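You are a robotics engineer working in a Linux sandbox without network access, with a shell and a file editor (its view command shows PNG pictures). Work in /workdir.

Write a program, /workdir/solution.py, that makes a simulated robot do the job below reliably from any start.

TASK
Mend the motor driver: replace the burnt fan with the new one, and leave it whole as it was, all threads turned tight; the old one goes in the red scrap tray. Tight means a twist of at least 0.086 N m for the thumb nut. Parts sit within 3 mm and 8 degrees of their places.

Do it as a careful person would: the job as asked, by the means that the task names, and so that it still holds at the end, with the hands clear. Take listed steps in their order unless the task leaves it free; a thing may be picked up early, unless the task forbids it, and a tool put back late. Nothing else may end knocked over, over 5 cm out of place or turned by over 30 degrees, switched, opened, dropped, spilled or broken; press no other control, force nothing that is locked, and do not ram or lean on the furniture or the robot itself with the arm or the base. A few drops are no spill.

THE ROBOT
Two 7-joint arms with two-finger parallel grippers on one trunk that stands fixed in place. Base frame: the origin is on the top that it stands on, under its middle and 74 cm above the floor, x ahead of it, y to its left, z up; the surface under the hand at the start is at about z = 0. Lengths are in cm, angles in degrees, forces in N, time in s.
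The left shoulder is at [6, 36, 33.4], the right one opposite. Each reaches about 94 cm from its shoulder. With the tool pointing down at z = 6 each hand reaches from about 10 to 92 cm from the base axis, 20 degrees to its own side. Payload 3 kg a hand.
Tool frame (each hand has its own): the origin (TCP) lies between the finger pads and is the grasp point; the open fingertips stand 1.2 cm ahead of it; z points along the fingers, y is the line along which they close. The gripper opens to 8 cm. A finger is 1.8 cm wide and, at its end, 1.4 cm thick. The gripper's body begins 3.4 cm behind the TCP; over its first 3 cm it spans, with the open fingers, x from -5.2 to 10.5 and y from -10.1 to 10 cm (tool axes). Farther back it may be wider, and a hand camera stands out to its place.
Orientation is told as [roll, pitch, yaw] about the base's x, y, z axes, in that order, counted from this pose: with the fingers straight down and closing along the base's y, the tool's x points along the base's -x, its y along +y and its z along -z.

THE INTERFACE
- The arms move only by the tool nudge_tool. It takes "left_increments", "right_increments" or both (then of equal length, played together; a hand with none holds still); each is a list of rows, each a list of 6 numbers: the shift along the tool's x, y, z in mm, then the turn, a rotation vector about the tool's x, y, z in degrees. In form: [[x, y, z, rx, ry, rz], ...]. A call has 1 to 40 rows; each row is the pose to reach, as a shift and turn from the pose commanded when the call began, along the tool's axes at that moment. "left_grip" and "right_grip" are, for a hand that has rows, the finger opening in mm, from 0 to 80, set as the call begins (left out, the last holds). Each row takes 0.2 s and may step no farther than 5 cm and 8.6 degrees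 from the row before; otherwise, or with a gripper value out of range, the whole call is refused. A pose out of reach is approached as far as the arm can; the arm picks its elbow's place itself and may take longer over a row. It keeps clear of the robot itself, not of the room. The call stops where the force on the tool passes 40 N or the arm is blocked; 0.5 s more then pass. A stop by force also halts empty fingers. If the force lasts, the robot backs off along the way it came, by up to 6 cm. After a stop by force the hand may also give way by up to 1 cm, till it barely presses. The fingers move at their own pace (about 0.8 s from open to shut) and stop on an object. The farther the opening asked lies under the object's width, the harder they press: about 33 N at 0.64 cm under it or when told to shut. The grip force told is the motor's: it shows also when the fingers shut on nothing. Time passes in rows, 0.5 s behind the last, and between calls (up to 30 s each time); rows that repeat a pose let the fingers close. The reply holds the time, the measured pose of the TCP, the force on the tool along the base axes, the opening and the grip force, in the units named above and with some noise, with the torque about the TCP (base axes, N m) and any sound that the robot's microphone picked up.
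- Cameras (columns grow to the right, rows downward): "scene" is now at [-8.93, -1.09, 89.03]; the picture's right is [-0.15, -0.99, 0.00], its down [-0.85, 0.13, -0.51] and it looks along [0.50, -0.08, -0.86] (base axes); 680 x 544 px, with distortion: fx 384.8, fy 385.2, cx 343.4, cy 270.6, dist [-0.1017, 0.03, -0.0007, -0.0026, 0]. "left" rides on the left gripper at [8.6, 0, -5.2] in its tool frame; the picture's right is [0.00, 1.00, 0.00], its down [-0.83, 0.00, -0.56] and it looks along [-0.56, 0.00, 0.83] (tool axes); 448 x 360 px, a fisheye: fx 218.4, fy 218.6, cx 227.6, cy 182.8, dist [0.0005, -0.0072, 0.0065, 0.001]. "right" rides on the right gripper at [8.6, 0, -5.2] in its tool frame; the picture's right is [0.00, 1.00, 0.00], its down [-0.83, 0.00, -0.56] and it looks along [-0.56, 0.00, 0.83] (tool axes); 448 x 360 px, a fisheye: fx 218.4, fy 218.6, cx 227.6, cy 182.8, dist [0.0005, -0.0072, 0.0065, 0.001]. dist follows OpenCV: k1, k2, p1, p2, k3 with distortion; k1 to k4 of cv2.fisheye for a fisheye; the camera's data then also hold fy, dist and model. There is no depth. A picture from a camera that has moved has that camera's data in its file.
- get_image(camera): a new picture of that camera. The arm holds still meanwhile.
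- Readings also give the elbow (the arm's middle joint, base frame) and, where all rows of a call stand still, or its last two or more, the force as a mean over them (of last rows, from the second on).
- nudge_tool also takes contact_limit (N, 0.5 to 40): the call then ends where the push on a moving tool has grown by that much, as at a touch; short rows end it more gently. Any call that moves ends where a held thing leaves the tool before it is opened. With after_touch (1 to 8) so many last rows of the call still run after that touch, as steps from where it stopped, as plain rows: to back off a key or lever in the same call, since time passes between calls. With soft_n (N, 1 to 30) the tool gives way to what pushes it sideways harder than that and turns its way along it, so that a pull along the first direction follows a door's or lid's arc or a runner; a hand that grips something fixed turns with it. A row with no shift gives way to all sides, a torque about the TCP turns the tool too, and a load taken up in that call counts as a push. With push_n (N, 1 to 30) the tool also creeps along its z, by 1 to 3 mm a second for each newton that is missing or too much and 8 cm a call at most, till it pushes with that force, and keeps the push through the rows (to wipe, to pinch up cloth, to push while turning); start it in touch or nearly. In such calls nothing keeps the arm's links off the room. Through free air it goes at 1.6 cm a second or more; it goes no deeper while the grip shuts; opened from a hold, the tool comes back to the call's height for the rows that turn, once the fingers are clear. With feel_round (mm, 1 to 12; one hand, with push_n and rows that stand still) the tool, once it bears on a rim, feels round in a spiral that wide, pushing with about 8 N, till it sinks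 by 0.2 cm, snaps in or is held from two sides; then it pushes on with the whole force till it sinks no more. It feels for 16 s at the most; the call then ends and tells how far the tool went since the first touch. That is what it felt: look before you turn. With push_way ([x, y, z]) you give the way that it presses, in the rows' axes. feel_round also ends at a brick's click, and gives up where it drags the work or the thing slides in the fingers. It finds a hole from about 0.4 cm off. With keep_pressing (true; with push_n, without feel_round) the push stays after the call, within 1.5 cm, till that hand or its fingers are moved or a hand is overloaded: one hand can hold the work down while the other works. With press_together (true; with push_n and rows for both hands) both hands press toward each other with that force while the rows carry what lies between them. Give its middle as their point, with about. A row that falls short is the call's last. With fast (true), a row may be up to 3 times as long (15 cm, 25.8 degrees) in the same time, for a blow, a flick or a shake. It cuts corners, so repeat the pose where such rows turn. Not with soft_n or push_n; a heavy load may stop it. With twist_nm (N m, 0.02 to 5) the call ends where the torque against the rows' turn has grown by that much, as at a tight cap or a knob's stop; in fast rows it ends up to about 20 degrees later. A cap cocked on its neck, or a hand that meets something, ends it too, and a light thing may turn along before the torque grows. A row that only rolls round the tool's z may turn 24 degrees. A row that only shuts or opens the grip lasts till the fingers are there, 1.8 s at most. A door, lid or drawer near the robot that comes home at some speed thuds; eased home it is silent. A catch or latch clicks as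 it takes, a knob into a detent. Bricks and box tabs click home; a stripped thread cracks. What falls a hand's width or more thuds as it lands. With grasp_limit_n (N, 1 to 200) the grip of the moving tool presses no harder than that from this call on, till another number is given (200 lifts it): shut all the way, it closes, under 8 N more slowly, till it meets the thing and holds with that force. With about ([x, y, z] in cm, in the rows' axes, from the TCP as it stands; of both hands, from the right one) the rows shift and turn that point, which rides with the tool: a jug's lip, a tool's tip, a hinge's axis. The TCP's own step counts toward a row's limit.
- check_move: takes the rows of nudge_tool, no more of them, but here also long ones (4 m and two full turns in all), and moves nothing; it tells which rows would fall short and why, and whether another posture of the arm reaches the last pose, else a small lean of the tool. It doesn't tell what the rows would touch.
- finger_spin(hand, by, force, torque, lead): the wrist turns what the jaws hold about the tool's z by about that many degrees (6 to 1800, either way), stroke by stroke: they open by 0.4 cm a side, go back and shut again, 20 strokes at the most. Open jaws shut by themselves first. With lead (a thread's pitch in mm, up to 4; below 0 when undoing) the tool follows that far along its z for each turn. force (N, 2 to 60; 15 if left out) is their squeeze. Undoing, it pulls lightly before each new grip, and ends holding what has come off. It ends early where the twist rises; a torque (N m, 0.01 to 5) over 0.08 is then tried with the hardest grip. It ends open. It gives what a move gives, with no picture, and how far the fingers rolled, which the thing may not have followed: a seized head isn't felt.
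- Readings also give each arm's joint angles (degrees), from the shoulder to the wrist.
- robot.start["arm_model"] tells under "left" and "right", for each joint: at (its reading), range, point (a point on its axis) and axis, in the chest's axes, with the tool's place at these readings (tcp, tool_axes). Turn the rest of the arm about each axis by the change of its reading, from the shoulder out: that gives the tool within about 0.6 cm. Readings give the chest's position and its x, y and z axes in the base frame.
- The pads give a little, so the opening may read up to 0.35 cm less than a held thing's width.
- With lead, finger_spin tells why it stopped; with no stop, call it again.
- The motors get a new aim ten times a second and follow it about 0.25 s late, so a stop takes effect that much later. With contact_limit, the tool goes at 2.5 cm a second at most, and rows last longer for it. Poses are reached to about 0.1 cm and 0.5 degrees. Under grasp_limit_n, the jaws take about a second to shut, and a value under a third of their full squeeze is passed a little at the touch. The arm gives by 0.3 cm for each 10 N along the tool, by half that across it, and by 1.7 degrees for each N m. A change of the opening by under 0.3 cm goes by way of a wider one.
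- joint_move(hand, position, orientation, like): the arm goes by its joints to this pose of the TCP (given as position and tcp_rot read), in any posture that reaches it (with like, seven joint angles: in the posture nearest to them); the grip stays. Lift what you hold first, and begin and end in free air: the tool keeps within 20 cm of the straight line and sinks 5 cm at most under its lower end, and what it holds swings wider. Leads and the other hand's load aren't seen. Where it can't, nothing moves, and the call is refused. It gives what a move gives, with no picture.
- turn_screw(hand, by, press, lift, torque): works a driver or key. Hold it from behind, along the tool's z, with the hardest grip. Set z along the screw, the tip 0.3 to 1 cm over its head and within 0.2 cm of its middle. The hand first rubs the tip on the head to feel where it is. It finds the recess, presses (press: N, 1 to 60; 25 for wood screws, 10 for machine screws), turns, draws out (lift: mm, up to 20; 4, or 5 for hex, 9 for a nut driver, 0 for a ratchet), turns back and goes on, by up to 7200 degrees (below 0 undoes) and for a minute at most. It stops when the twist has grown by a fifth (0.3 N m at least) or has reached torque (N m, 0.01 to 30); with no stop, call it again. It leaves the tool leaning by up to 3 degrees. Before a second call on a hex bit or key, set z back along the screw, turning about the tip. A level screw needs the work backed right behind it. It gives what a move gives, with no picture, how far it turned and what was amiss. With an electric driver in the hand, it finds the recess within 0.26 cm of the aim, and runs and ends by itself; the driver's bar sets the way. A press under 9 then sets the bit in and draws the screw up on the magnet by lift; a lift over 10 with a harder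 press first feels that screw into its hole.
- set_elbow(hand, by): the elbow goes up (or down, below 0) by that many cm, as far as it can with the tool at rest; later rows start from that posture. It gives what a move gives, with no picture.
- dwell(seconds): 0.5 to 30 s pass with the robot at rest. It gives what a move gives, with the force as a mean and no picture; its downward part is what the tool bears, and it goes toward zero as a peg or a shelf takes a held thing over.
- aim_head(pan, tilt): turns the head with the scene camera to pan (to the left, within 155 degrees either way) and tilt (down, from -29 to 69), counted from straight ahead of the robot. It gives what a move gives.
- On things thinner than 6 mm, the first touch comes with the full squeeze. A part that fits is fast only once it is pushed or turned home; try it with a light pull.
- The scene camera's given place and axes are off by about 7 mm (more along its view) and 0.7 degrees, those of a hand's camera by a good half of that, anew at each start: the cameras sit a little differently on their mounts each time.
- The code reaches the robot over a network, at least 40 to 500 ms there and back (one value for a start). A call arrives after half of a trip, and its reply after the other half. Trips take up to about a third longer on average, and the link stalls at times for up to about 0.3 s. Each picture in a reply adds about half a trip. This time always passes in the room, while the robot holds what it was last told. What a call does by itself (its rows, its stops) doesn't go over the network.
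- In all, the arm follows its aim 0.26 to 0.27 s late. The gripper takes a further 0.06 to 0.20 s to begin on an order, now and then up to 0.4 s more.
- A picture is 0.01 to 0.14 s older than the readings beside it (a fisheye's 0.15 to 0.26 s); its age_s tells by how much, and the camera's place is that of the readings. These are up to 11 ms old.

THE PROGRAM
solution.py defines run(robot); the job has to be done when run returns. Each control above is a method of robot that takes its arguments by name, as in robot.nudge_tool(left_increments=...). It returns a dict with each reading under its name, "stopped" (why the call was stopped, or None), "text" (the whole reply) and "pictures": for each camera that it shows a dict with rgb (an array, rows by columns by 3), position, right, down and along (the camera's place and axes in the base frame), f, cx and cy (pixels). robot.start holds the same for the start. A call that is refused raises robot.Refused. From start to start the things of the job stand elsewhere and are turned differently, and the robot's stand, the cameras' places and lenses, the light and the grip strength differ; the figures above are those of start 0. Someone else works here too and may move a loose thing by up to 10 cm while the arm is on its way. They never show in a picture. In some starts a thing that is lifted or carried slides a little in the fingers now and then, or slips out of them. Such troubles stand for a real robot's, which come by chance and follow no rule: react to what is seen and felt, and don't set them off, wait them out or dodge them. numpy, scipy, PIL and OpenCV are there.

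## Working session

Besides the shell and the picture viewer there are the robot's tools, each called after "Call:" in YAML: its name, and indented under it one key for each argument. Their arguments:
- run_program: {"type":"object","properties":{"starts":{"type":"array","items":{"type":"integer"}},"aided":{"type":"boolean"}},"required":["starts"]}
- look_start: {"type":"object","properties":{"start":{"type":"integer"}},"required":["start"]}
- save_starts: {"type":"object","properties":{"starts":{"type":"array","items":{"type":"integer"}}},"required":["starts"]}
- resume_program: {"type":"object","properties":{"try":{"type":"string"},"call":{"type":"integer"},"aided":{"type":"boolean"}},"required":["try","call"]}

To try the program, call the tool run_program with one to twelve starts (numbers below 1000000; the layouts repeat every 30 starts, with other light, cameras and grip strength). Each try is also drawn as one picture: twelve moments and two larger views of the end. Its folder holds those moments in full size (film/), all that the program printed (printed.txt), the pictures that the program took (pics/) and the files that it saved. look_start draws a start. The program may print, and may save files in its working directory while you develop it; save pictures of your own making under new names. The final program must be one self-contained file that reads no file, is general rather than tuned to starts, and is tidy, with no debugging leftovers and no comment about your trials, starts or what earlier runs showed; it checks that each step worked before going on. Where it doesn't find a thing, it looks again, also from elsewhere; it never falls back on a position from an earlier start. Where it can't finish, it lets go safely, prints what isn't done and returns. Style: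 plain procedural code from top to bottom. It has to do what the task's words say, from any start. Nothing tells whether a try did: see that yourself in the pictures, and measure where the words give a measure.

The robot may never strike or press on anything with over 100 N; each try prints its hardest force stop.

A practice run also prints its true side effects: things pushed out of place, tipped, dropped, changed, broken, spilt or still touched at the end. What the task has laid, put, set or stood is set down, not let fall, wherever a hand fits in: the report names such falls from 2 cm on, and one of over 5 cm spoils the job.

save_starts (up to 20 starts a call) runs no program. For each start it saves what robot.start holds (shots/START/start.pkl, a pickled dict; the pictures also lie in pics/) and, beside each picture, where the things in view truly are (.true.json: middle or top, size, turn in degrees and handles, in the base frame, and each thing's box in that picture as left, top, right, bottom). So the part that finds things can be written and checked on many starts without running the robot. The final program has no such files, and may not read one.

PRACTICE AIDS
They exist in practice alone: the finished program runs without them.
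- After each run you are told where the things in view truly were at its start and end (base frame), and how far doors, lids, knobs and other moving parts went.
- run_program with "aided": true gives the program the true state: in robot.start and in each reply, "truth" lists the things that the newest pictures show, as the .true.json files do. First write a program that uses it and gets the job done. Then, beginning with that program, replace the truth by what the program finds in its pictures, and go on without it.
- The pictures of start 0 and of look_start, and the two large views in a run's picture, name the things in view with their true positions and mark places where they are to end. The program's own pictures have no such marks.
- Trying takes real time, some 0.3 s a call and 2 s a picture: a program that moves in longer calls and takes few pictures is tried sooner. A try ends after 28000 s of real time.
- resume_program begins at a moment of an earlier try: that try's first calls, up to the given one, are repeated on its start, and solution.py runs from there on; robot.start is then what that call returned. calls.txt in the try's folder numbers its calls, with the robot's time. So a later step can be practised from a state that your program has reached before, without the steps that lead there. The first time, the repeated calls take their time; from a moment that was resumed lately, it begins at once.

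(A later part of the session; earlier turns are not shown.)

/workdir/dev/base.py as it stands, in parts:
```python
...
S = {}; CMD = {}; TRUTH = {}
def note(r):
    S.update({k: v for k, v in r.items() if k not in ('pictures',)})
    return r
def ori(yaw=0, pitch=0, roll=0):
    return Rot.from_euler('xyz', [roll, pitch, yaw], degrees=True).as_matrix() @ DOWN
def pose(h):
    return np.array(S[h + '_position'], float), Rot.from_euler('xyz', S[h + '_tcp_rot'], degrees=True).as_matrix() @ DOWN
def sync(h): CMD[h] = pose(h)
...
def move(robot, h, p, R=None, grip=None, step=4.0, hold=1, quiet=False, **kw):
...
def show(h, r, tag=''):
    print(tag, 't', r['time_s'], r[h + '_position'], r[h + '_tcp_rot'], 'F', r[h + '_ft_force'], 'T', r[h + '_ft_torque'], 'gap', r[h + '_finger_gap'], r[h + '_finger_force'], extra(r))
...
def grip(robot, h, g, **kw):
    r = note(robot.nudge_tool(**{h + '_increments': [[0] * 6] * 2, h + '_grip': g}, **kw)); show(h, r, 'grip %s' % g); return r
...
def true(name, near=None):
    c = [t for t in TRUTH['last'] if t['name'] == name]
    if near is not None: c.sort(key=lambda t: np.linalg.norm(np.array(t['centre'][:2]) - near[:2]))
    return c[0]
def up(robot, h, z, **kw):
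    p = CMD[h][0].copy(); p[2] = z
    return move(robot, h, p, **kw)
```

```bash
cd /workdir; R=$(ls -d runs/* | tail -1); cat $R/printed.txt | sed 's/the force on the tool changed by as much.*/TOUCH/' | cut -c1-300 ; tail -1 $R/calls.txt; ls $R/pics/*.png | xargs -n1 basename | tr '\n' ' '
```

```text
    [('motor driver', [26.0, -1.2, 4.8], -90.0, 0)]
spin t 614.7 [24.96, -1.73, 12.22] [0.7, -0.1, 0.4] F [0.3, -0.3, 0.1] T [0.03, -0.01, -0.01] gap 0.02 22.3 fingers rolled: 0.0 / strokes: 0 / stopped: the jaws are shut, and hold nothing
    [('motor driver', [26.0, -1.2, 4.8], -90.0, 0)]
grip 0 t 615.8 [24.96, -1.73, 12.22] [0.7, -0.1, 0.4] F [0.2, -0.5, -0.1] T [-0.02, -0.01, -0.01] gap 0.02 22.5 
roll -3 t 617.7 [24.95, -1.72, 12.21] [0.7, 0.0, 3.5] F [0.2, -0.3, -0.7] T [-0.02, 0.02, 0.02] gap 0.02 23.1 
roll -3 t 619.7 [24.95, -1.71, 12.2] [0.7, 0.0, 6.5] F [0.4, -0.6, -0.3] T [-0.02, 0.0, 0.07] gap 0.02 23.0 
roll -3 t 621.6 [24.96, -1.7, 12.19] [0.6, -0.3, 9.5] F [0.4, -1.0, -0.2] T [0.01, -0.01, 0.04] gap 0.02 22.4 
roll -3 t 623.6 [24.97, -1.7, 12.18] [0.6, -0.3, 12.5] F [-0.2, 0.1, -0.1] T [-0.02, 0.01, 0.0] gap 0.02 23.1 
roll -3 t 625.6 [25.02, -1.72, 12.19] [0.6, -0.3, 15.7] F [-1.1, -0.9, -0.3] T [-0.04, 0.02, -0.03] gap 0.02 23.0 
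roll -3 t 627.6 [24.98, -1.7, 12.11] [0.6, -0.3, 18.6] F [-0.5, -0.1, 0.2] T [0.01, -0.02, 0.0] gap 0.02 22.3 
roll -3 t 629.5 [24.98, -1.7, 12.1] [0.6, -0.3, 21.4] F [-0.3, 1.1, 1.1] T [0.02, -0.02, 0.01] gap 0.02 22.7 
roll -3 t 631.5 [24.99, -1.69, 12.16] [0.6, -0.3, 24.4] F [0.9, -1.1, 0.5] T [0.01, -0.03, -0.01] gap 0.02 22.6 
roll -3 t 633.5 [24.99, -1.69, 12.15] [0.6, -0.3, 27.2] F [0.0, -0.5, -0.4] T [0.01, -0.02, 0.01] gap 0.02 22.6 
roll -3 t 635.4 [24.99, -1.69, 12.14] [0.6, -0.3, 30.3] F [-0.3, 0.9, -0.5] T [-0.02, -0.03, 0.01] gap 0.02 23.6 
roll -3 t 637.4 [24.91, -1.69, 12.15] [0.4, -0.5, 33.5] F [0.0, 0.1, 0.5] T [-0.01, 0.03, -0.02] gap 0.02 23.2 
roll -3 t 639.4 [24.91, -1.78, 12.15] [0.4, -0.5, 36.5] F [0.1, 0.0, -0.1] T [-0.03, -0.01, -0.04] gap 0.02 22.7 
roll -3 t 641.4 [24.96, -1.69, 12.11] [0.4, -0.5, 39.6] F [0.0, -0.1, 0.3] T [-0.02, 0.02, -0.03] gap 0.02 22.3 
roll -3 t 643.3 [24.92, -1.76, 12.2] [0.4, -0.5, 42.5] F [0.0, -0.4, -0.3] T [-0.01, 0.05, 0.0] gap 0.02 22.4 
    [('motor driver', [26.0, -1.2, 4.8], -90.0, 0)]
roll 4 t 645.0 [25.0, -1.77, 12.22] [0.4, -0.5, 38.7] F [-0.9, 0.0, 0.2] T [0.0, 0.01, 0.02] gap 0.02 22.5 
roll 4 t 646.5 [25.0, -1.78, 12.22] [0.4, -0.5, 34.7] F [0.1, -0.6, 0.3] T [-0.03, -0.01, 0.02] gap 0.02 22.4 
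roll 4 t 648.1 [25.02, -1.72, 12.21] [0.4, -0.5, 30.7] F [-0.1, 0.3, -0.1] T [0.01, -0.01, -0.02] gap 0.02 22.5 
roll 4 t 649.7 [25.0, -1.73, 12.15] [0.3, -0.5, 26.4] F [-0.8, 0.2, -0.1] T [-0.03, -0.02, 0.0] gap 0.02 22.3 
roll 4 t 651.2 [25.01, -1.73, 12.15] [0.3, -0.5, 22.6] F [-0.6, 0.0, 0.1] T [0.01, 0.03, -0.01] gap 0.02 22.7 
roll 4 t 652.8 [25.02, -1.73, 12.25] [0.6, -0.1, 18.5] F [-0.1, 0.0, 0.4] T [-0.03, 0.01, -0.02] gap 0.02 22.6 
roll 4 t 654.4 [25.01, -1.74, 12.25] [0.6, -0.1, 14.5] F [0.0, 0.3, 0.1] T [0.0, 0.02, -0.01] gap 0.02 22.6 
roll 4 t 656.0 [25.02, -1.75, 12.25] [0.6, -0.1, 10.7] F [-0.8, 0.0, 0.8] T [0.02, 0.03, -0.01] gap 0.02 23.2 
roll 4 t 657.5 [25.01, -1.76, 12.25] [0.5, -0.1, 6.6] F [-0.2, 0.6, -0.2] T [-0.01, 0.01, 0.0] gap 0.02 23.0 
roll 4 t 659.1 [25.0, -1.77, 12.25] [0.5, -0.2, 2.6] F [0.1, -0.3, 0.8] T [0.0, 0.01, -0.02] gap 0.02 22.6 
roll 4 t 660.7 [25.02, -1.71, 12.14] [0.5, -0.2, -1.4] F [-0.8, 0.0, 1.3] T [0.01, 0.02, 0.01] gap 0.02 22.9 
roll 4 t 662.2 [25.01, -1.71, 12.14] [0.6, -0.2, -5.4] F [0.0, 0.8, -0.8] T [0.02, -0.03, 0.05] gap 0.02 22.4 
roll 4 t 663.8 [25.01, -1.72, 12.14] [0.6, -0.2, -9.4] F [-0.3, 0.1, 0.1] T [0.01, 0.01, 0.04] gap 0.02 22.3 
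roll 4 t 665.4 [25.01, -1.72, 12.14] [0.6, -0.2, -13.6] F [0.3, 0.1, 0.1] T [0.01, -0.04, -0.01] gap 0.02 23.0 
roll 4 t 667.0 [24.95, -1.8, 12.15] [0.6, -0.2, -17.4] F [0.4, -0.9, -0.5] T [-0.02, 0.02, -0.02] gap 0.02 22.8 
roll 4 t 668.5 [24.96, -1.7, 12.15] [0.5, 0.3, -21.4] F [0.9, -0.8, -0.3] T [-0.02, -0.03, -0.04] gap 0.02 22.0 
roll 4 t 670.1 [24.95, -1.75, 12.14] [0.5, 0.3, -25.6] F [0.0, 0.0, -0.2] T [0.02, 0.02, -0.02] gap 0.02 22.1 
roll 4 t 671.7 [24.97, -1.75, 12.14] [0.5, 0.2, -29.5] F [1.1, 0.8, -1.2] T [0.0, 0.0, 0.02] gap 0.02 22.7 
roll 4 t 673.2 [24.97, -1.76, 12.14] [0.5, 0.2, -33.5] F [-0.3, -0.5, 0.3] T [0.02, 0.03, 0.02] gap 0.02 22.6 
roll 4 t 674.8 [24.96, -1.78, 12.14] [0.5, 0.2, -37.4] F [-0.3, -0.6, 0.5] T [0.01, 0.0, 0.01] gap 0.02 22.8 
roll 4 t 676.4 [24.97, -1.77, 12.13] [0.5, 0.2, -41.5] F [0.1, 0.2, -0.3] T [0.0, 0.0, -0.03] gap 0.02 22.7 
roll 4 t 678.0 [24.97, -1.77, 12.13] [0.5, 0.2, -45.4] F [-0.2, 0.4, -0.6] T [0.03, 0.01, 0.0] gap 0.02 22.5 
roll 4 t 679.5 [25.0, -1.72, 12.13] [0.5, 0.3, -49.4] F [0.0, -0.7, 0.0] T [0.02, 0.01, 0.02] gap 0.02 22.5 
roll 4 t 681.1 [24.99, -1.75, 12.12] [0.4, 0.3, -53.4] F [-0.8, -0.4, 0.1] T [-0.03, -0.02, 0.04] gap 0.02 21.9 
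roll 4 t 682.7 [24.99, -1.76, 12.11] [0.5, 0.3, -57.3] F [0.0, -0.5, 0.0] T [-0.01, -0.01, 0.01] gap 0.02 23.1 
roll 4 t 684.2 [25.03, -1.8, 12.11] [0.5, 0.3, -61.5] F [0.3, -0.1, -0.3] T [-0.02, -0.01, 0.02] gap 0.02 23.3 
roll 4 t 685.8 [24.96, -1.78, 12.15] [0.5, 0.3, -65.5] F [0.2, 0.1, -0.6] T [-0.02, 0.02, 0.02] gap 0.02 22.7 
roll 4 t 687.4 [24.98, -1.79, 12.16] [0.5, 0.3, -69.3] F [-0.3, 0.2, 0.1] T [-0.03, 0.01, 0.0] gap 0.02 22.3 
roll 4 t 689.0 [25.0, -1.74, 12.15] [0.2, 0.4, -73.7] F [0.7, 0.7, -0.6] T [0.0, 0.0, -0.02] gap 0.02 22.8 
roll 4 t 690.5 [25.0, -1.74, 12.15] [0.3, 0.5, -77.3] F [-0.3, 0.4, -0.2] T [-0.02, -0.01, -0.02] gap 0.02 22.6 
    [('motor driver', [26.0, -1.2, 4.8], -90.0, 0)]
grip 32 t 692.0 [25.0, -1.74, 12.15] [0.3, 0.5, -77.3] F [0.0, -0.3, 0.1] T [0.0, 0.05, 0.01] gap 3.19 0.2 
move->[25.   -1.74 16.  ] t 693.0 [25.09, -1.85, 16.1] [0.3, 0.4, -77.3] F [-0.1, 0.3, 0.2] T [-0.02, 0.02, -0.01] gap 3.19 0.1 
move->[25.09 -1.85 16.1 ] t 693.9 [25.17, -1.96, 16.07] [0.3, 0.5, -77.3] F [0.6, -0.6, -0.8] T [0.01, 0.01, 0.0] gap 3.19 0.0 
move->[25.09 -1.85 16.1 ] t 695.1 [25.18, -1.95, 15.8] [0.2, 0.5, -77.3] F [-0.2, -1.0, 0.3] T [0.0, -0.01, -0.01] gap 3.19 0.0 
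move->[25.09 -1.85 16.1 ] t 696.1 [25.09, -1.83, 16.1] [0.3, 0.4, -77.3] F [0.3, 1.3, 0.6] T [-0.02, -0.01, 0.02] gap 3.19 0.0 
move->[25.09 -1.85 16.1 ] t 697.2 [25.08, -1.75, 15.75] [0.2, 0.5, -77.3] F [0.6, -0.2, 0.0] T [-0.01, -0.02, 0.02] gap 3.19 0.0 
move->[25.09 -1.85 16.1 ] t 698.2 [25.17, -1.95, 16.05] [0.3, 0.4, -77.3] F [-0.2, -0.7, -0.3] T [0.01, -0.02, -0.02] gap 3.19 0.0 
move->[25.09 -1.85 16.1 ] t 699.4 [25.13, -1.94, 15.76] [0.2, 0.5, -77.3] F [0.6, 0.5, 0.0] T [0.02, -0.02, -0.02] gap 3.19 0.0 
move->[25.09 -1.85 16.1 ] t 700.4 [25.03, -1.94, 16.05] [0.3, 0.4, -77.3] F [0.2, -0.5, -0.1] T [-0.03, 0.02, -0.02] gap 3.19 0.0 
move->[25.09 -1.85 16.1 ] t 701.5 [25.03, -1.94, 15.67] [0.2, 0.5, -77.3] F [-0.1, -0.2, -0.4] T [0.01, 0.0, 0.01] gap 3.19 0.1 
move->[25.09 -1.85 16.1 ] t 702.5 [25.2, -1.82, 16.11] [0.3, 0.4, -77.4] F [0.0, -0.4, -0.1] T [0.0, 0.02, 0.0] gap 3.19 0.1 
move->[25.09 -1.85 16.1 ] t 703.7 [25.17, -1.82, 15.71] [0.2, 0.5, -77.3] F [-0.1, 0.6, 0.8] T [0.0, -0.01, -0.02] gap 3.19 0.0 
move->[25.09 -1.85 16.1 ] t 704.6 [25.06, -1.83, 16.11] [0.3, 0.4, -77.3] F [-0.1, -0.3, 0.0] T [-0.01, -0.01, 0.01] gap 3.19 0.0 
move->[25.09 -1.85 16.1 ] t 705.8 [25.05, -1.83, 15.72] [0.2, 0.5, -77.3] F [-0.3, -0.2, 0.4] T [0.01, 0.01, 0.0] gap 3.19 0.1 
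281 705.8 s nudge_tool
242_left.png 244_left.png 261_left.png 293_left.png 
```

```bash
cd /workdir; cat >> dev/base.py <<'EOF'
def turn(robot,h,yaw_from,yaw_to):
    n=int(np.ceil(abs(yaw_to-yaw_from)/120))
    for i in range(n): move(robot,h,CMD[h][0],ori(yaw_from+(yaw_to-yaw_from)*(i+1)/n),quiet=True)
def brief(robot,h,name):
    r=robot.get_image(camera=h); TRUTH['last']=r['truth']
    print('   ',[(t['name'],t['centre'],t['yaw'],t['tilt']) for t in r['truth'] if t['name'] in (name,'motor driver')])
def roll(robot,h,deg,rate=24,hold=0,quiet=False,**kw):
    n=int(np.ceil(abs(deg)/rate))
    rows=[[0,0,0,0,0,deg*(i+1)/n] for i in range(n)]
    r=note(robot.nudge_tool(**{h+'_increments':rows+[rows[-1]]*hold},**kw))
    CMD[h]=(CMD[h][0],CMD[h][1]@Rot.from_euler('z',deg,degrees=True).as_matrix())
    if r['stopped']: sync(h)
    if not quiet: show(h,r,'roll %s'%deg)
    return r
def spot(robot,h,p,R,tol=0.035,n=12):
    p=np.array(p,float); log=[]
    for i in range(n):
        t=p+[0,0,0.2*(i%2)]
        move(robot,h,t,R,quiet=True,hold=0 if i else 1)
        e=pose(h)[0]-CMD[h][0]; log.append(np.round(e*10,1).tolist())
        er=Rot.from_matrix(pose(h)[1]@CMD[h][1].T).as_rotvec()
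        if np.linalg.norm(pose(h)[0][:2]-p[:2])<tol and i: break
        g=1/(i+1.3)
        CMD[h]=(CMD[h][0]+g*e,Rot.from_rotvec(g*er).as_matrix()@CMD[h][1])
    print('spot',i+1,log,S[h+'_position'],S[h+'_tcp_rot'])
EOF
cat dev/base.py > solution.py; cat >> solution.py <<'EOF'
def onto(robot,h,c,z_touch,z_end,yaw,name):
    spot(robot,h,[c[0],c[1],z_touch+0.2],ori(yaw)); brief(robot,h,name)
    r=move(robot,h,CMD[h][0],push_n=5,hold=8)
    if pose(h)[0][2]>z_touch-0.3: move(robot,h,CMD[h][0],push_n=5,hold=2,feel_round=3)
    for k in range(3):
        if pose(h)[0][2]<z_end+0.1: break
        r=move(robot,h,CMD[h][0],push_n=8,hold=15)
    brief(robot,h,name)
def run(robot):
    note(robot.start)
    h='left'; sync(h)
    up(robot,h,14)
    move(robot,h,[21.6,12,14],ori(-39),grip=62)
    spot(robot,h,[21.6,12,1.7],ori(-39)); grip(robot,h,0)
    up(robot,h,13); turn(robot,h,-39,-180)
    c=np.array([27.05,-3.7])
    onto(robot,h,c+[0.15,0.1],11.4,6.8,-180,'new fan'); grip(robot,h,62); up(robot,h,12)
    turn(robot,h,-180,0)
    for name,xy,ze,o in (('dust filter',[40,44],8.4,[0,-0.2]),('fan guard',[40,33],9.3,[-0.2,0])):
        move(robot,h,[xy[0],xy[1],12],ori(0)); up(robot,h,6); brief(robot,h,name)
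        t=true(name); yaw=t['yaw']+90
        spot(robot,h,[t['centre'][0],t['centre'][1],1.35],ori(yaw)); grip(robot,h,0)
        up(robot,h,12); move(robot,h,[c[0],c[1],12],ori(0))
        onto(robot,h,c+o,11.0,ze,0,name); grip(robot,h,62); up(robot,h,12)
    move(robot,h,[32,14,12],ori(0),grip=34); up(robot,h,6); brief(robot,h,'thumb nut')
    t=true('thumb nut',np.array([32,14]))
    spot(robot,h,[t['centre'][0],t['centre'][1],1.45],ori(0)); grip(robot,h,0)
    up(robot,h,12); move(robot,h,[25.05,-1.7,12])
    g=true('fan guard')['centre']
    onto(robot,h,np.array(g[:2])+[-2+0.15,2],11.1,10.7,0,'thumb nut')
    for i in range(5):
        r=note(robot.finger_spin(hand=h,by=1800,lead=0.7,force=20,torque=0.12)); show(h,r,'spin'); sync(h)
        brief(robot,h,'thumb nut')
        if r['stopped'] or 'stopped' in r['text']: break
    grip(robot,h,0)
    if S['left_finger_gap']<1: return
    for i in range(10): roll(robot,h,-3,hold=8)
    brief(robot,h,'thumb nut')
    for i in range(30):
        r=roll(robot,h,4,hold=6)
        if 'crack' in r['text']: break
    brief(robot,h,'thumb nut')
EOF
```

```text
(no output)
```

Call:
resume_program:
  try: "008_start0"
  call: 141
  aided: true

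```text
start 0: the program ran to its end; ended at 894 s after 156 calls; force stops 0; side effects: driver nut is still touched; picture: runs/012_start0/film.png
truly, at the start (base frame, cm): new fan middle [21.9, 11.7, 1.0], turned 51.0 degrees; dust filter middle [27.1, -3.7, 7.4], turned -90.0 degrees; fan guard middle [27.1, -3.7, 8.3], turned -90.0 degrees; thumb nut middle [25.1, -1.7, 9.5], turned -90.0 degrees; thumb nut middle [29.1, -5.7, 9.5], turned -90.0 degrees; burnt fan middle [26.7, -3.7, 6.0], turned -90.0 degrees; red scrap tray top [26.2, -28.9, 0.4], turned -84.0 degrees; motor driver leaflet middle [47.8, -6.3, 13.3], turned -92.0 degrees; motor driver middle [26.0, -1.2, 4.8], turned -90.0 degrees; new fan rotor middle [21.6, 12.0, 1.0], turned to -0.0 degrees (shut 0.0, open 360.0); spares tray middle [25.6, 25.4, 0.7], turned -65.0 degrees; scrap tray middle [26.2, -28.9, 1.5], turned -84.0 degrees
truly, at the end (base frame, cm): new fan middle [21.4, 11.5, 1.0], turned -14.0 degrees; dust filter middle [27.1, -3.7, 5.5], turned -90.0 degrees; fan guard middle [27.0, -3.7, 6.4], turned -90.0 degrees; thumb nut middle [34.4, 21.8, 0.9], turned 78.0 degrees; thumb nut middle [25.0, -1.7, 9.5], turned -95.0 degrees; burnt fan middle [25.8, -29.0, 1.4], turned -90.0 degrees; red scrap tray top [26.2, -28.9, 0.4], turned -84.0 degrees; motor driver middle [25.9, -1.2, 4.8], turned -90.0 degrees; new fan rotor middle [21.5, 11.9, 1.0], turned to 3.9 degrees (shut 0.0, open 360.0); motor driver leaflet middle [47.8, -6.3, 13.3], turned -92.0 degrees; burnt fan rotor middle [26.2, -29.0, 1.4], turned to 0.0 degrees (shut 0.0, open 360.0); scrap tray middle [26.2, -28.9, 1.5], turned -84.0 degrees; spares tray middle [25.5, 25.4, 0.7],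 turned -64.0 degrees
truly, parts that move: new fan rotor turns from 0 (shut) to 360 (open) degrees: -0 at the start, -0.1 to 3.9 on the way, 3.9 at the end; burnt fan rotor turns from 0 (shut) to 360 (open) degrees: 0 at the start, 0 to 0 on the way, 0 at the end
 4 t 854.0 [24.99, -1.73, 10.4] [0.1, 0.5, -121.6] F [0.0, -1.8, -1.0] T [-0.05, -0.05, 0.12] gap 1.96 32.8 
roll 4 t 855.9 [25.03, -1.67, 10.4] [-0.3, 0.4, -125.8] F [0.8, -1.2, -0.6] T [0.05, 0.09, 0.1] gap 1.96 32.7 
roll 4 t 857.9 [25.04, -1.66, 10.41] [-0.3, 0.4, -130.0] F [0.5, -0.1, -0.1] T [-0.01, -0.01, 0.11] gap 1.96 32.7 
roll 4 t 859.9 [25.03, -1.67, 10.42] [-0.2, 0.5, -133.8] F [0.6, -0.3, 0.6] T [-0.03, 0.0, 0.04] gap 1.92 33.5 
roll 4 t 861.8 [25.04, -1.66, 10.44] [-0.5, 0.3, -137.9] F [0.5, -1.3, -0.4] T [0.04, 0.07, -0.02] gap 1.93 33.5 
roll 4 t 863.8 [25.07, -1.67, 10.43] [-0.4, 0.4, -141.6] F [0.1, -1.4, 0.9] T [0.0, -0.04, 0.18] gap 1.92 32.9 
roll 4 t 866.5 [25.06, -1.68, 10.43] [-0.4, 0.4, -145.4] F [-0.8, 1.4, 4.9] T [0.02, -0.03, 0.16] gap 1.92 32.7 
roll 4 t 868.5 [25.06, -1.68, 10.42] [-0.5, 0.1, -149.5] F [-2.3, 1.7, 4.6] T [-0.04, -0.03, 0.21] gap 1.93 32.6 
roll 4 t 870.5 [25.05, -1.68, 10.4] [-0.5, 0.2, -153.7] F [-0.8, 0.7, 4.3] T [0.0, -0.02, 0.18] gap 1.94 32.3 
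roll 4 t 872.5 [25.05, -1.68, 10.39] [-0.4, 0.2, -157.6] F [-0.8, 1.1, 4.3] T [0.0, -0.03, 0.14] gap 1.94 33.2 
roll 4 t 874.4 [25.04, -1.68, 10.38] [-0.4, 0.2, -161.9] F [-0.6, 0.0, 0.0] T [0.01, 0.04, 0.07] gap 1.92 32.9 
roll 4 t 876.4 [25.1, -1.66, 10.38] [-0.3, 0.2, -165.8] F [-0.4, -3.6, 0.6] T [-0.04, 0.05, -0.04] gap 1.89 33.3 
roll 4 t 878.4 [25.11, -1.67, 10.38] [-0.3, 0.2, -169.5] F [-0.3, -0.2, -0.2] T [-0.02, -0.07, 0.1] gap 1.88 32.8 
roll 4 t 880.3 [25.13, -1.68, 10.38] [-0.1, -0.1, -173.7] F [1.1, -0.3, 1.2] T [-0.16, 0.06, 0.17] gap 1.89 33.3 
roll 4 t 882.3 [25.08, -1.69, 10.38] [-0.3, 0.2, -177.7] F [3.4, -0.2, 0.2] T [-0.13, 0.0, 0.24] gap 1.91 33.0 
roll 4 t 884.3 [25.05, -1.69, 10.36] [-0.3, 0.2, 178.6] F [-0.9, 1.1, 0.8] T [-0.03, 0.0, 0.21] gap 1.97 33.4 
roll 4 t 886.3 [25.09, -1.69, 10.36] [-0.3, -0.1, 174.2] F [-0.5, 1.2, 0.4] T [0.03, -0.02, 0.18] gap 1.97 33.3 
roll 4 t 888.2 [25.08, -1.69, 10.36] [-0.3, 0.0, 170.4] F [-0.1, -0.2, 0.6] T [-0.01, 0.0, 0.11] gap 1.97 32.8 
roll 4 t 890.2 [25.1, -1.7, 10.36] [-0.3, 0.0, 166.2] F [0.2, 0.4, -0.2] T [-0.02, -0.01, 0.07] gap 1.96 32.5 
roll 4 t 892.2 [25.04, -1.69, 10.36] [-0.5, 0.0, 162.1] F [-1.9, 0.7, -0.3] T [-0.2, 0.03, 0.04] gap 1.89 32.8 
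roll 4 t 894.1 [25.07, -1.7, 10.35] [-0.4, 0.1, 158.3] F [0.5, -0.5, -0.9] T [0.03, -0.04, 0.2] gap 1.89 33.2 
    [('thumb nut', [34.4, 21.8, 0.9], 78.0, 47), ('thumb nut', [25.0, -1.7, 9.5], -95.0, 0), ('motor driver', [25.9, -1.2, 4.8], -90.0, 0)]
```

```bash
cd /workdir; R=$(ls -d runs/* | tail -1); cat $R/printed.txt | sed 's/the force on the tool changed by as much.*/TOUCH/; s/; the commanded.*//' | grep -v "^move->.* 1[234]\. *\]" | cut -c1-300 | head -75; tail -1 $R/calls.txt
```

```text
spot 12 [[0.0, 0.0, 0.0], [-1.3, 0.4, 0.5], [-1.0, 0.6, 0.2], [-1.3, -0.7, 0.2], [-1.4, 0.0, 0.6], [-1.5, 0.1, 0.7], [-0.9, 0.0, 0.2], [-0.5, 0.9, -0.1], [-0.6, 0.1, 0.1], [-2.0, 0.2, 0.0], [-0.7, -1.0, -0.2], [-0.7, 0.2, 0.4]] [21.53, 12.02, 1.94] [0.2, 0.0, -38.9]
grip 0 t 528.6 [21.51, 12.0, 1.93] [0.2, 0.0, -38.9] F [-0.8, -1.1, -0.1] T [-0.01, 0.01, -0.03] gap 4.93 33.0 
spot 6 [[0.5, -0.2, 0.2], [-0.8, -0.6, -0.4], [-0.2, 0.7, 0.3], [-0.3, 0.6, -0.4], [0.5, 0.6, 0.1], [0.2, -0.1, -0.3]] [27.22, -3.61, 11.77] [-0.2, -0.1, -179.9]
    [('new fan', [21.4, 11.5, 1.0], -14.0, 0), ('motor driver', [26.0, -1.2, 4.8], -90.0, 0)]
move->[27.2 -3.6 11.8] t 544.3 [27.22, -3.61, 10.37] [-0.2, -0.1, -179.9] F [0.8, -0.9, -0.2] T [-0.01, 0.01, -0.02] gap 0.01 23.2 
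move->[27.22 -3.61 10.37] t 548.0 [27.2, -3.59, 6.22] [-0.2, -0.1, -179.9] F [0.3, 0.7, -0.2] T [0.01, 0.0, 0.02] gap 0.01 23.5 
    [('new fan', [21.4, 11.5, 1.0], -14.0, 0), ('motor driver', [26.0, -1.2, 4.8], -90.0, 0)]
grip 62 t 549.5 [27.21, -3.6, 6.18] [-0.2, -0.1, -180.0] F [0.1, -0.2, -0.7] T [0.02, 0.02, 0.0] gap 6.24 0.0 
move->[40. 44.  6.] t 561.7 [39.99, 44.02, 6.16] [0.1, -0.4, -0.1] F [-0.2, 0.7, -0.8] T [0.0, 0.05, 0.02] gap 6.24 0.1 
    [('dust filter', [40.0, 44.1, 0.5], -91.0, 0)]
spot 2 [[-0.2, -0.1, 1.6], [-0.2, 0.0, 0.7]] [39.98, 44.1, 1.62] [-0.3, 0.2, -1.0]
grip 0 t 565.4 [39.97, 44.1, 1.61] [-0.3, 0.1, -1.0] F [0.1, 0.4, 0.4] T [0.02, 0.01, -0.06] gap 4.88 33.1 
spot 8 [[0.0, 0.2, 0.4], [-0.1, -0.8, 0.2], [-0.6, 0.1, -0.1], [-0.4, 0.4, -0.4], [-0.4, 0.5, 0.0], [-0.4, 0.5, -0.6], [0.4, -0.1, 0.0], [0.2, -0.2, -1.0]] [27.07, -3.92, 11.3] [-0.3, 0.0, -0.3]
    [('dust filter', [27.1, -3.9, 10.1], -90.0, 0), ('motor driver', [26.0, -1.2, 4.8], -90.0, 0)]
move->[27.05 -3.9  11.4 ] t 579.0 [27.1, -3.95, 11.2] [-0.3, 0.0, -0.3] F [-1.0, 0.4, 4.5] T [0.04, 0.05, 0.02] gap 4.88 32.8 
move->[27.1  -3.95 11.2 ] t 588.7 [27.02, -3.69, 6.74] [-2.1, -1.7, -0.7] F [0.6, -0.1, 0.2] T [0.0, 0.05, -0.05] gap 4.88 33.0 the left tool went since the first touch: [-0.09, 0.26, -4.45] / stopped in row 3 (left hand): it sank and bears again, or is held from two sides
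    [('dust filter', [27.1, -3.7, 5.6], -91.0, 2), ('motor driver', [26.0, -1.2, 4.8], -90.0, 0)]
grip 62 t 590.1 [27.02, -3.69, 6.74] [-2.1, -1.7, -0.7] F [-0.1, -0.1, 0.0] T [0.01, -0.02, -0.01] gap 6.18 0.1 
move->[40.13 32.94  6.  ] t 595.2 [39.97, 32.97, 6.12] [0.0, -0.2, -0.1] F [0.2, 0.1, -0.6] T [0.0, -0.02, -0.02] gap 6.18 0.1 
    [('fan guard', [40.1, 32.6, 0.5], -90.0, 0), ('motor driver', [26.0, -1.2, 4.8], -90.0, 0)]
spot 12 [[-0.7, -0.7, 1.8], [-0.6, -0.6, -0.1], [-0.6, 0.8, 0.5], [-0.6, 0.9, 0.3], [-0.7, 0.8, -0.7], [-0.9, 0.8, -0.5], [-0.7, 0.6, -0.3], [-0.7, 0.7, -0.1], [-0.6, 0.9, 0.7], [0.6, 0.3, -0.4], [0.6, 0.7, 0.0], [0.5, 0.5, 0.0]] [40.15, 32.65, 1.55] [0.0, -0.2, -0.1]
grip 0 t 606.5 [40.15, 32.65, 1.55] [0.0, -0.2, -0.1] F [0.6, -0.3, -0.4] T [-0.01, 0.01, 0.0] gap 4.88 32.5 
spot 2 [[0.6, -1.1, 1.5], [-0.2, -0.1, 0.6]] [26.83, -3.71, 11.46] [-0.2, -0.1, 0.0]
    [('fan guard', [26.8, -3.7, 10.4], -90.0, 0), ('motor driver', [26.0, -1.2, 4.8], -90.0, 0)]
move->[26.85 -3.7  11.4 ] t 615.0 [26.81, -3.7, 11.14] [-0.2, 0.0, 0.0] F [-1.6, 0.6, 3.5] T [0.03, 0.05, 0.01] gap 4.88 32.7 
move->[26.81 -3.7  11.14] t 623.6 [27.05, -3.7, 7.54] [-1.2, -1.5, -0.9] F [0.5, 0.1, 0.6] T [0.04, 0.04, -0.03] gap 4.88 32.8 the left tool went since the first touch: [0.22, 0.0, -3.62] / stopped in row 3 (left hand): it sank and bears again, or is held from two sides
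    [('fan guard', [27.0, -3.7, 6.4], -91.0, 1), ('motor driver', [26.0, -1.2, 4.8], -90.0, 0)]
grip 62 t 625.1 [27.04, -3.7, 7.54] [-1.2, -1.5, -0.9] F [-0.6, 0.0, 0.2] T [0.0, 0.01, 0.01] gap 6.19 0.1 
move->[31.88 14.18  6.  ] t 629.2 [32.06, 14.11, 6.04] [0.0, 0.1, 0.0] F [0.1, 0.0, 0.4] T [0.01, 0.02, 0.04] gap 3.36 0.0 
    [('thumb nut', [34.4, 21.8, 0.9], 78.0, 47), ('thumb nut', [32.1, 13.8, 0.7], -94.0, 0), ('motor driver', [26.0, -1.2, 4.8], -90.0, 0)]
spot 12 [[0.0, 0.0, 0.0], [-1.3, 1.1, -0.1], [-1.4, -0.1, 0.7], [-1.3, -0.1, 0.9], [-0.3, -0.5, 0.7], [-0.5, -0.1, 0.9], [-0.3, -0.3, 0.5], [-0.4, -0.3, 0.3], [-0.6, -0.4, 0.5], [-0.5, -0.4, 1.0], [-0.2, -0.5, 0.8], [-0.3, -0.4, 1.0]] [32.07, 13.76, 1.75] [0.4, 0.0, 0.0]
grip 0 t 640.5 [32.07, 13.77, 1.75] [0.4, 0.0, 0.0] F [-0.3, 0.1, -0.4] T [0.01, 0.0, -0.03] gap 1.93 33.0 
spot 2 [[1.6, -1.2, 0.4], [0.1, 0.3, 0.5]] [25.16, -1.67, 11.55] [-0.3, 0.1, 0.1]
    [('thumb nut', [34.4, 21.8, 0.9], 78.0, 47), ('thumb nut', [25.2, -1.7, 10.5], -94.0, 1), ('motor driver', [26.0, -1.2, 4.8], -90.0, 0)]
move->[25.15 -1.7  11.5 ] t 647.9 [25.06, -1.68, 10.97] [-0.2, 0.2, 0.1] F [-4.5, 2.3, 4.9] T [0.06, 0.05, 0.05] gap 1.93 32.9 
move->[25.06 -1.68 10.97] t 651.9 [25.06, -1.68, 10.97] [-0.3, 0.1, 0.2] F [0.0, -0.5, 0.6] T [0.02, -0.04, 0.02] gap 1.93 32.8 the left tool went since the first touch: [0.0, 0.0, 0.0] / stopped in row 3 (left hand): it sank and bears again, or is held from two sides
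move->[25.06 -1.68 10.97] t 655.6 [25.06, -1.68, 10.97] [-0.2, 0.1, 0.2] F [-1.8, 1.4, 7.5] T [0.03, 0.05, 0.02] gap 1.93 32.8 
move->[25.06 -1.68 10.97] t 659.4 [25.06, -1.68, 10.97] [-0.2, 0.1, 0.2] F [-1.1, 1.4, 7.6] T [0.02, 0.03, 0.03] gap 1.93 33.1 
move->[25.06 -1.68 10.97] t 663.1 [25.06, -1.68, 10.97] [-0.2, 0.1, 0.2] F [-2.7, 2.2, 7.4] T [0.01, -0.01, 0.02] gap 1.93 32.7 
    [('thumb nut', [34.4, 21.8, 0.9], 78.0, 47), ('thumb nut', [25.0, -1.7, 9.9], -95.0, 0), ('motor driver', [25.9, -1.2, 4.8], -90.0, 0)]
spin t 725.6 [25.05, -1.66, 10.6] [0.3, -0.3, 119.5] F [-0.4, -0.5, 0.4] T [0.0, 0.0, 0.0] gap 3.16 0.0 fingers rolled: 1140.0 / strokes: 7
    [('thumb nut', [34.4, 21.8, 0.9], 78.0, 47), ('thumb nut', [25.0, -1.7, 9.7], -159.0, 0), ('motor driver', [25.9, -1.2, 4.8], -90.0, 0)]
spin t 785.5 [25.04, -1.68, 10.39] [-0.2, -0.4, 118.7] F [0.1, -0.1, -0.1] T [0.03, -0.01, 0.01] gap 3.14 0.1 fingers rolled: 900.0 / strokes: 6
    [('thumb nut', [34.4, 21.8, 0.9], 78.0, 47), ('thumb nut', [25.0, -1.7, 9.5], 15.0, 0), ('motor driver', [25.9, -1.2, 4.8], -90.0, 0)]
spin t 808.4 [25.03, -1.66, 10.38] [-0.2, 0.5, -112.0] F [-0.3, 1.7, 0.1] T [-0.02, 0.0, 0.0] gap 3.14 0.0 fingers rolled: 110.0 / strokes: 3 / stopped: the twist at the wrist rose to the torque asked for
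    [('thumb nut', [34.4, 21.8, 0.9], 78.0, 47), ('thumb nut', [25.0, -1.7, 9.5], -95.0, 0), ('motor driver', [25.9, -1.2, 4.8], -90.0, 0)]
grip 0 t 809.6 [25.03, -1.66, 10.38] [-0.2, 0.5, -112.0] F [0.6, 0.1, 1.0] T [0.03, 0.01, 0.0] gap 1.93 33.2 
roll -3 t 812.0 [25.03, -1.66, 10.38] [-0.3, 0.5, -109.1] F [-0.4, -0.7, -0.4] T [0.0, 0.07, -0.06] gap 1.93 32.9 
roll -3 t 814.3 [25.03, -1.66, 10.38] [-0.3, 0.4, -106.2] F [0.4, 0.3, -0.1] T [0.05, -0.02, -0.04] gap 1.93 32.8 
roll -3 t 816.7 [25.03, -1.66, 10.38] [-0.3, 0.4, -103.3] F [0.0, 0.8, 0.1] T [-0.01, 0.01, -0.03] gap 1.93 33.4 
roll -3 t 819.1 [25.03, -1.66, 10.38] [-0.3, 0.4, -99.9] F [-0.2, 0.2, 0.1] T [-0.02, 0.03, -0.08] gap 1.93 32.6 
roll -3 t 821.5 [25.03, -1.66, 10.38] [-0.1, 0.4, -97.0] F [-0.8, 0.2, 0.6] T [0.0, 0.0, -0.06] gap 1.93 33.1 
roll -3 t 823.8 [25.03, -1.66, 10.38] [-0.1, 0.4, -94.0] F [-0.3, -0.2, 0.1] T [-0.01, -0.01, -0.03] gap 1.93 33.4 
roll -3 t 826.3 [25.03, -1.66, 10.38] [-0.1, 0.3, -91.3] F [-0.3, 0.5, -0.2] T [0.0, 0.03, -0.03] gap 1.93 32.8 
roll -3 t 828.6 [25.03, -1.66, 10.38] [-0.1, 0.3, -88.2] F [0.1, 0.4, 0.6] T [0.0, 0.01, -0.01] gap 1.93 32.6 
roll -3 t 831.0 [25.04, -1.66, 10.38] [-0.2, 0.4, -85.1] F [-2.6, 2.4, 0.8] T [0.0, 0.01, -0.03] gap 1.93 32.7 
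roll -3 t 833.4 [25.03, -1.66, 10.39] [-0.2, 0.4, -82.1] F [-0.2, 0.4, 0.9] T [0.02, 0.04, 0.03] gap 1.93 33.0 
    [('thumb nut', [34.4, 21.8, 0.9], 78.0, 47), ('thumb nut', [25.0, -1.7, 9.5], -66.0, 0), ('motor driver', [25.9, -1.2, 4.8], -90.0, 0)]
roll 4 t 836.2 [25.03, -1.66, 10.39] [-0.1, 0.3, -86.0] F [0.3, 0.6, 0.3] T [-0.03, -0.02, 0.02] gap 1.93 32.8 
roll 4 t 838.2 [25.04, -1.66, 10.39] [-0.2, 0.4, -89.8] F [-2.7, 0.2, -2.7] T [0.01, -0.01, -0.02] gap 1.93 33.2 
roll 4 t 840.1 [25.03, -1.66, 10.38] [-0.1, 0.3, -93.9] F [0.3, -0.2, -0.2] T [-0.01, -0.04, 0.01] gap 1.93 32.9 
roll 4 t 842.1 [25.03, -1.66, 10.38] [-0.1, 0.3, -97.9] F [0.8, -1.6, 0.2] T [-0.01, -0.01, 0.03] gap 1.93 32.4 
roll 4 t 844.1 [25.03, -1.66, 10.38] [-0.1, 0.4, -101.6] F [0.6, -0.7, -0.6] T [-0.01, 0.0, 0.05] gap 1.93 33.1 
roll 4 t 846.1 [25.03, -1.66, 10.38] [-0.1, 0.4, -105.6] F [1.0, -0.9, -0.2] T [0.02, 0.03, 0.08] gap 1.93 32.8 
roll 4 t 848.0 [25.03, -1.66, 10.38] [-0.1, 0.4, -109.9] F [1.4, -1.9, -0.1] T [0.0, -0.01, 0.05] gap 1.93 33.0 
roll 4 t 850.0 [25.04, -1.64, 10.38] [-0.2, 0.4, -113.7] F [0.4, -1.0, -0.5] T [0.08, 0.02, 0.23] gap 1.93 33.2 
roll 4 t 852.0 [25.02, -1.7, 10.39] [-0.2, 0.5, -117.3] F [-0.5, 1.7, -1.1] T [0.03, -0.03, 0.26] gap 1.94 32.8 
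roll 4 t 854.0 [24.99, -1.73, 10.4] [0.1, 0.5, -121.6] F [0.0, -1.8, -1.0] T [-0.05, -0.05, 0.12] gap 1.96 32.8 
roll 4 t 855.9 [25.03, -1.67, 10.4] [-0.3, 0.4, -125.8] F [0.8, -1.2, -0.6] T [0.05, 0.09, 0.1] gap 1.96 32.7 
roll 4 t 857.9 [25.04, -1.66, 10.41] [-0.3, 0.4, -130.0] F [0.5, -0.1, -0.1] T [-0.01, -0.01, 0.11] gap 1.96 32.7 
roll 4 t 859.9 [25.03, -1.67, 10.42] [-0.2, 0.5, -133.8] F [0.6, -0.3, 0.6] T [-0.03, 0.0, 0.04] gap 1.92 33.5 
roll 4 t 861.8 [25.04, -1.66, 10.44] [-0.5, 0.3, -137.9] F [0.5, -1.3, -0.4] T [0.04, 0.07, -0.02] gap 1.93 33.5 
roll 4 t 863.8 [25.07, -1.67, 10.43] [-0.4, 0.4, -141.6] F [0.1, -1.4, 0.9] T [0.0, -0.04, 0.18] gap 1.92 32.9 
roll 4 t 866.5 [25.06, -1.68, 10.43] [-0.4, 0.4, -145.4] F [-0.8, 1.4, 4.9] T [0.02, -0.03, 0.16] gap 1.92 32.7 
roll 4 t 868.5 [25.06, -1.68, 10.42] [-0.5, 0.1, -149.5] F [-2.3, 1.7, 4.6] T [-0.04, -0.03, 0.21] gap 1.93 32.6 
297 894.2 s get_image
```

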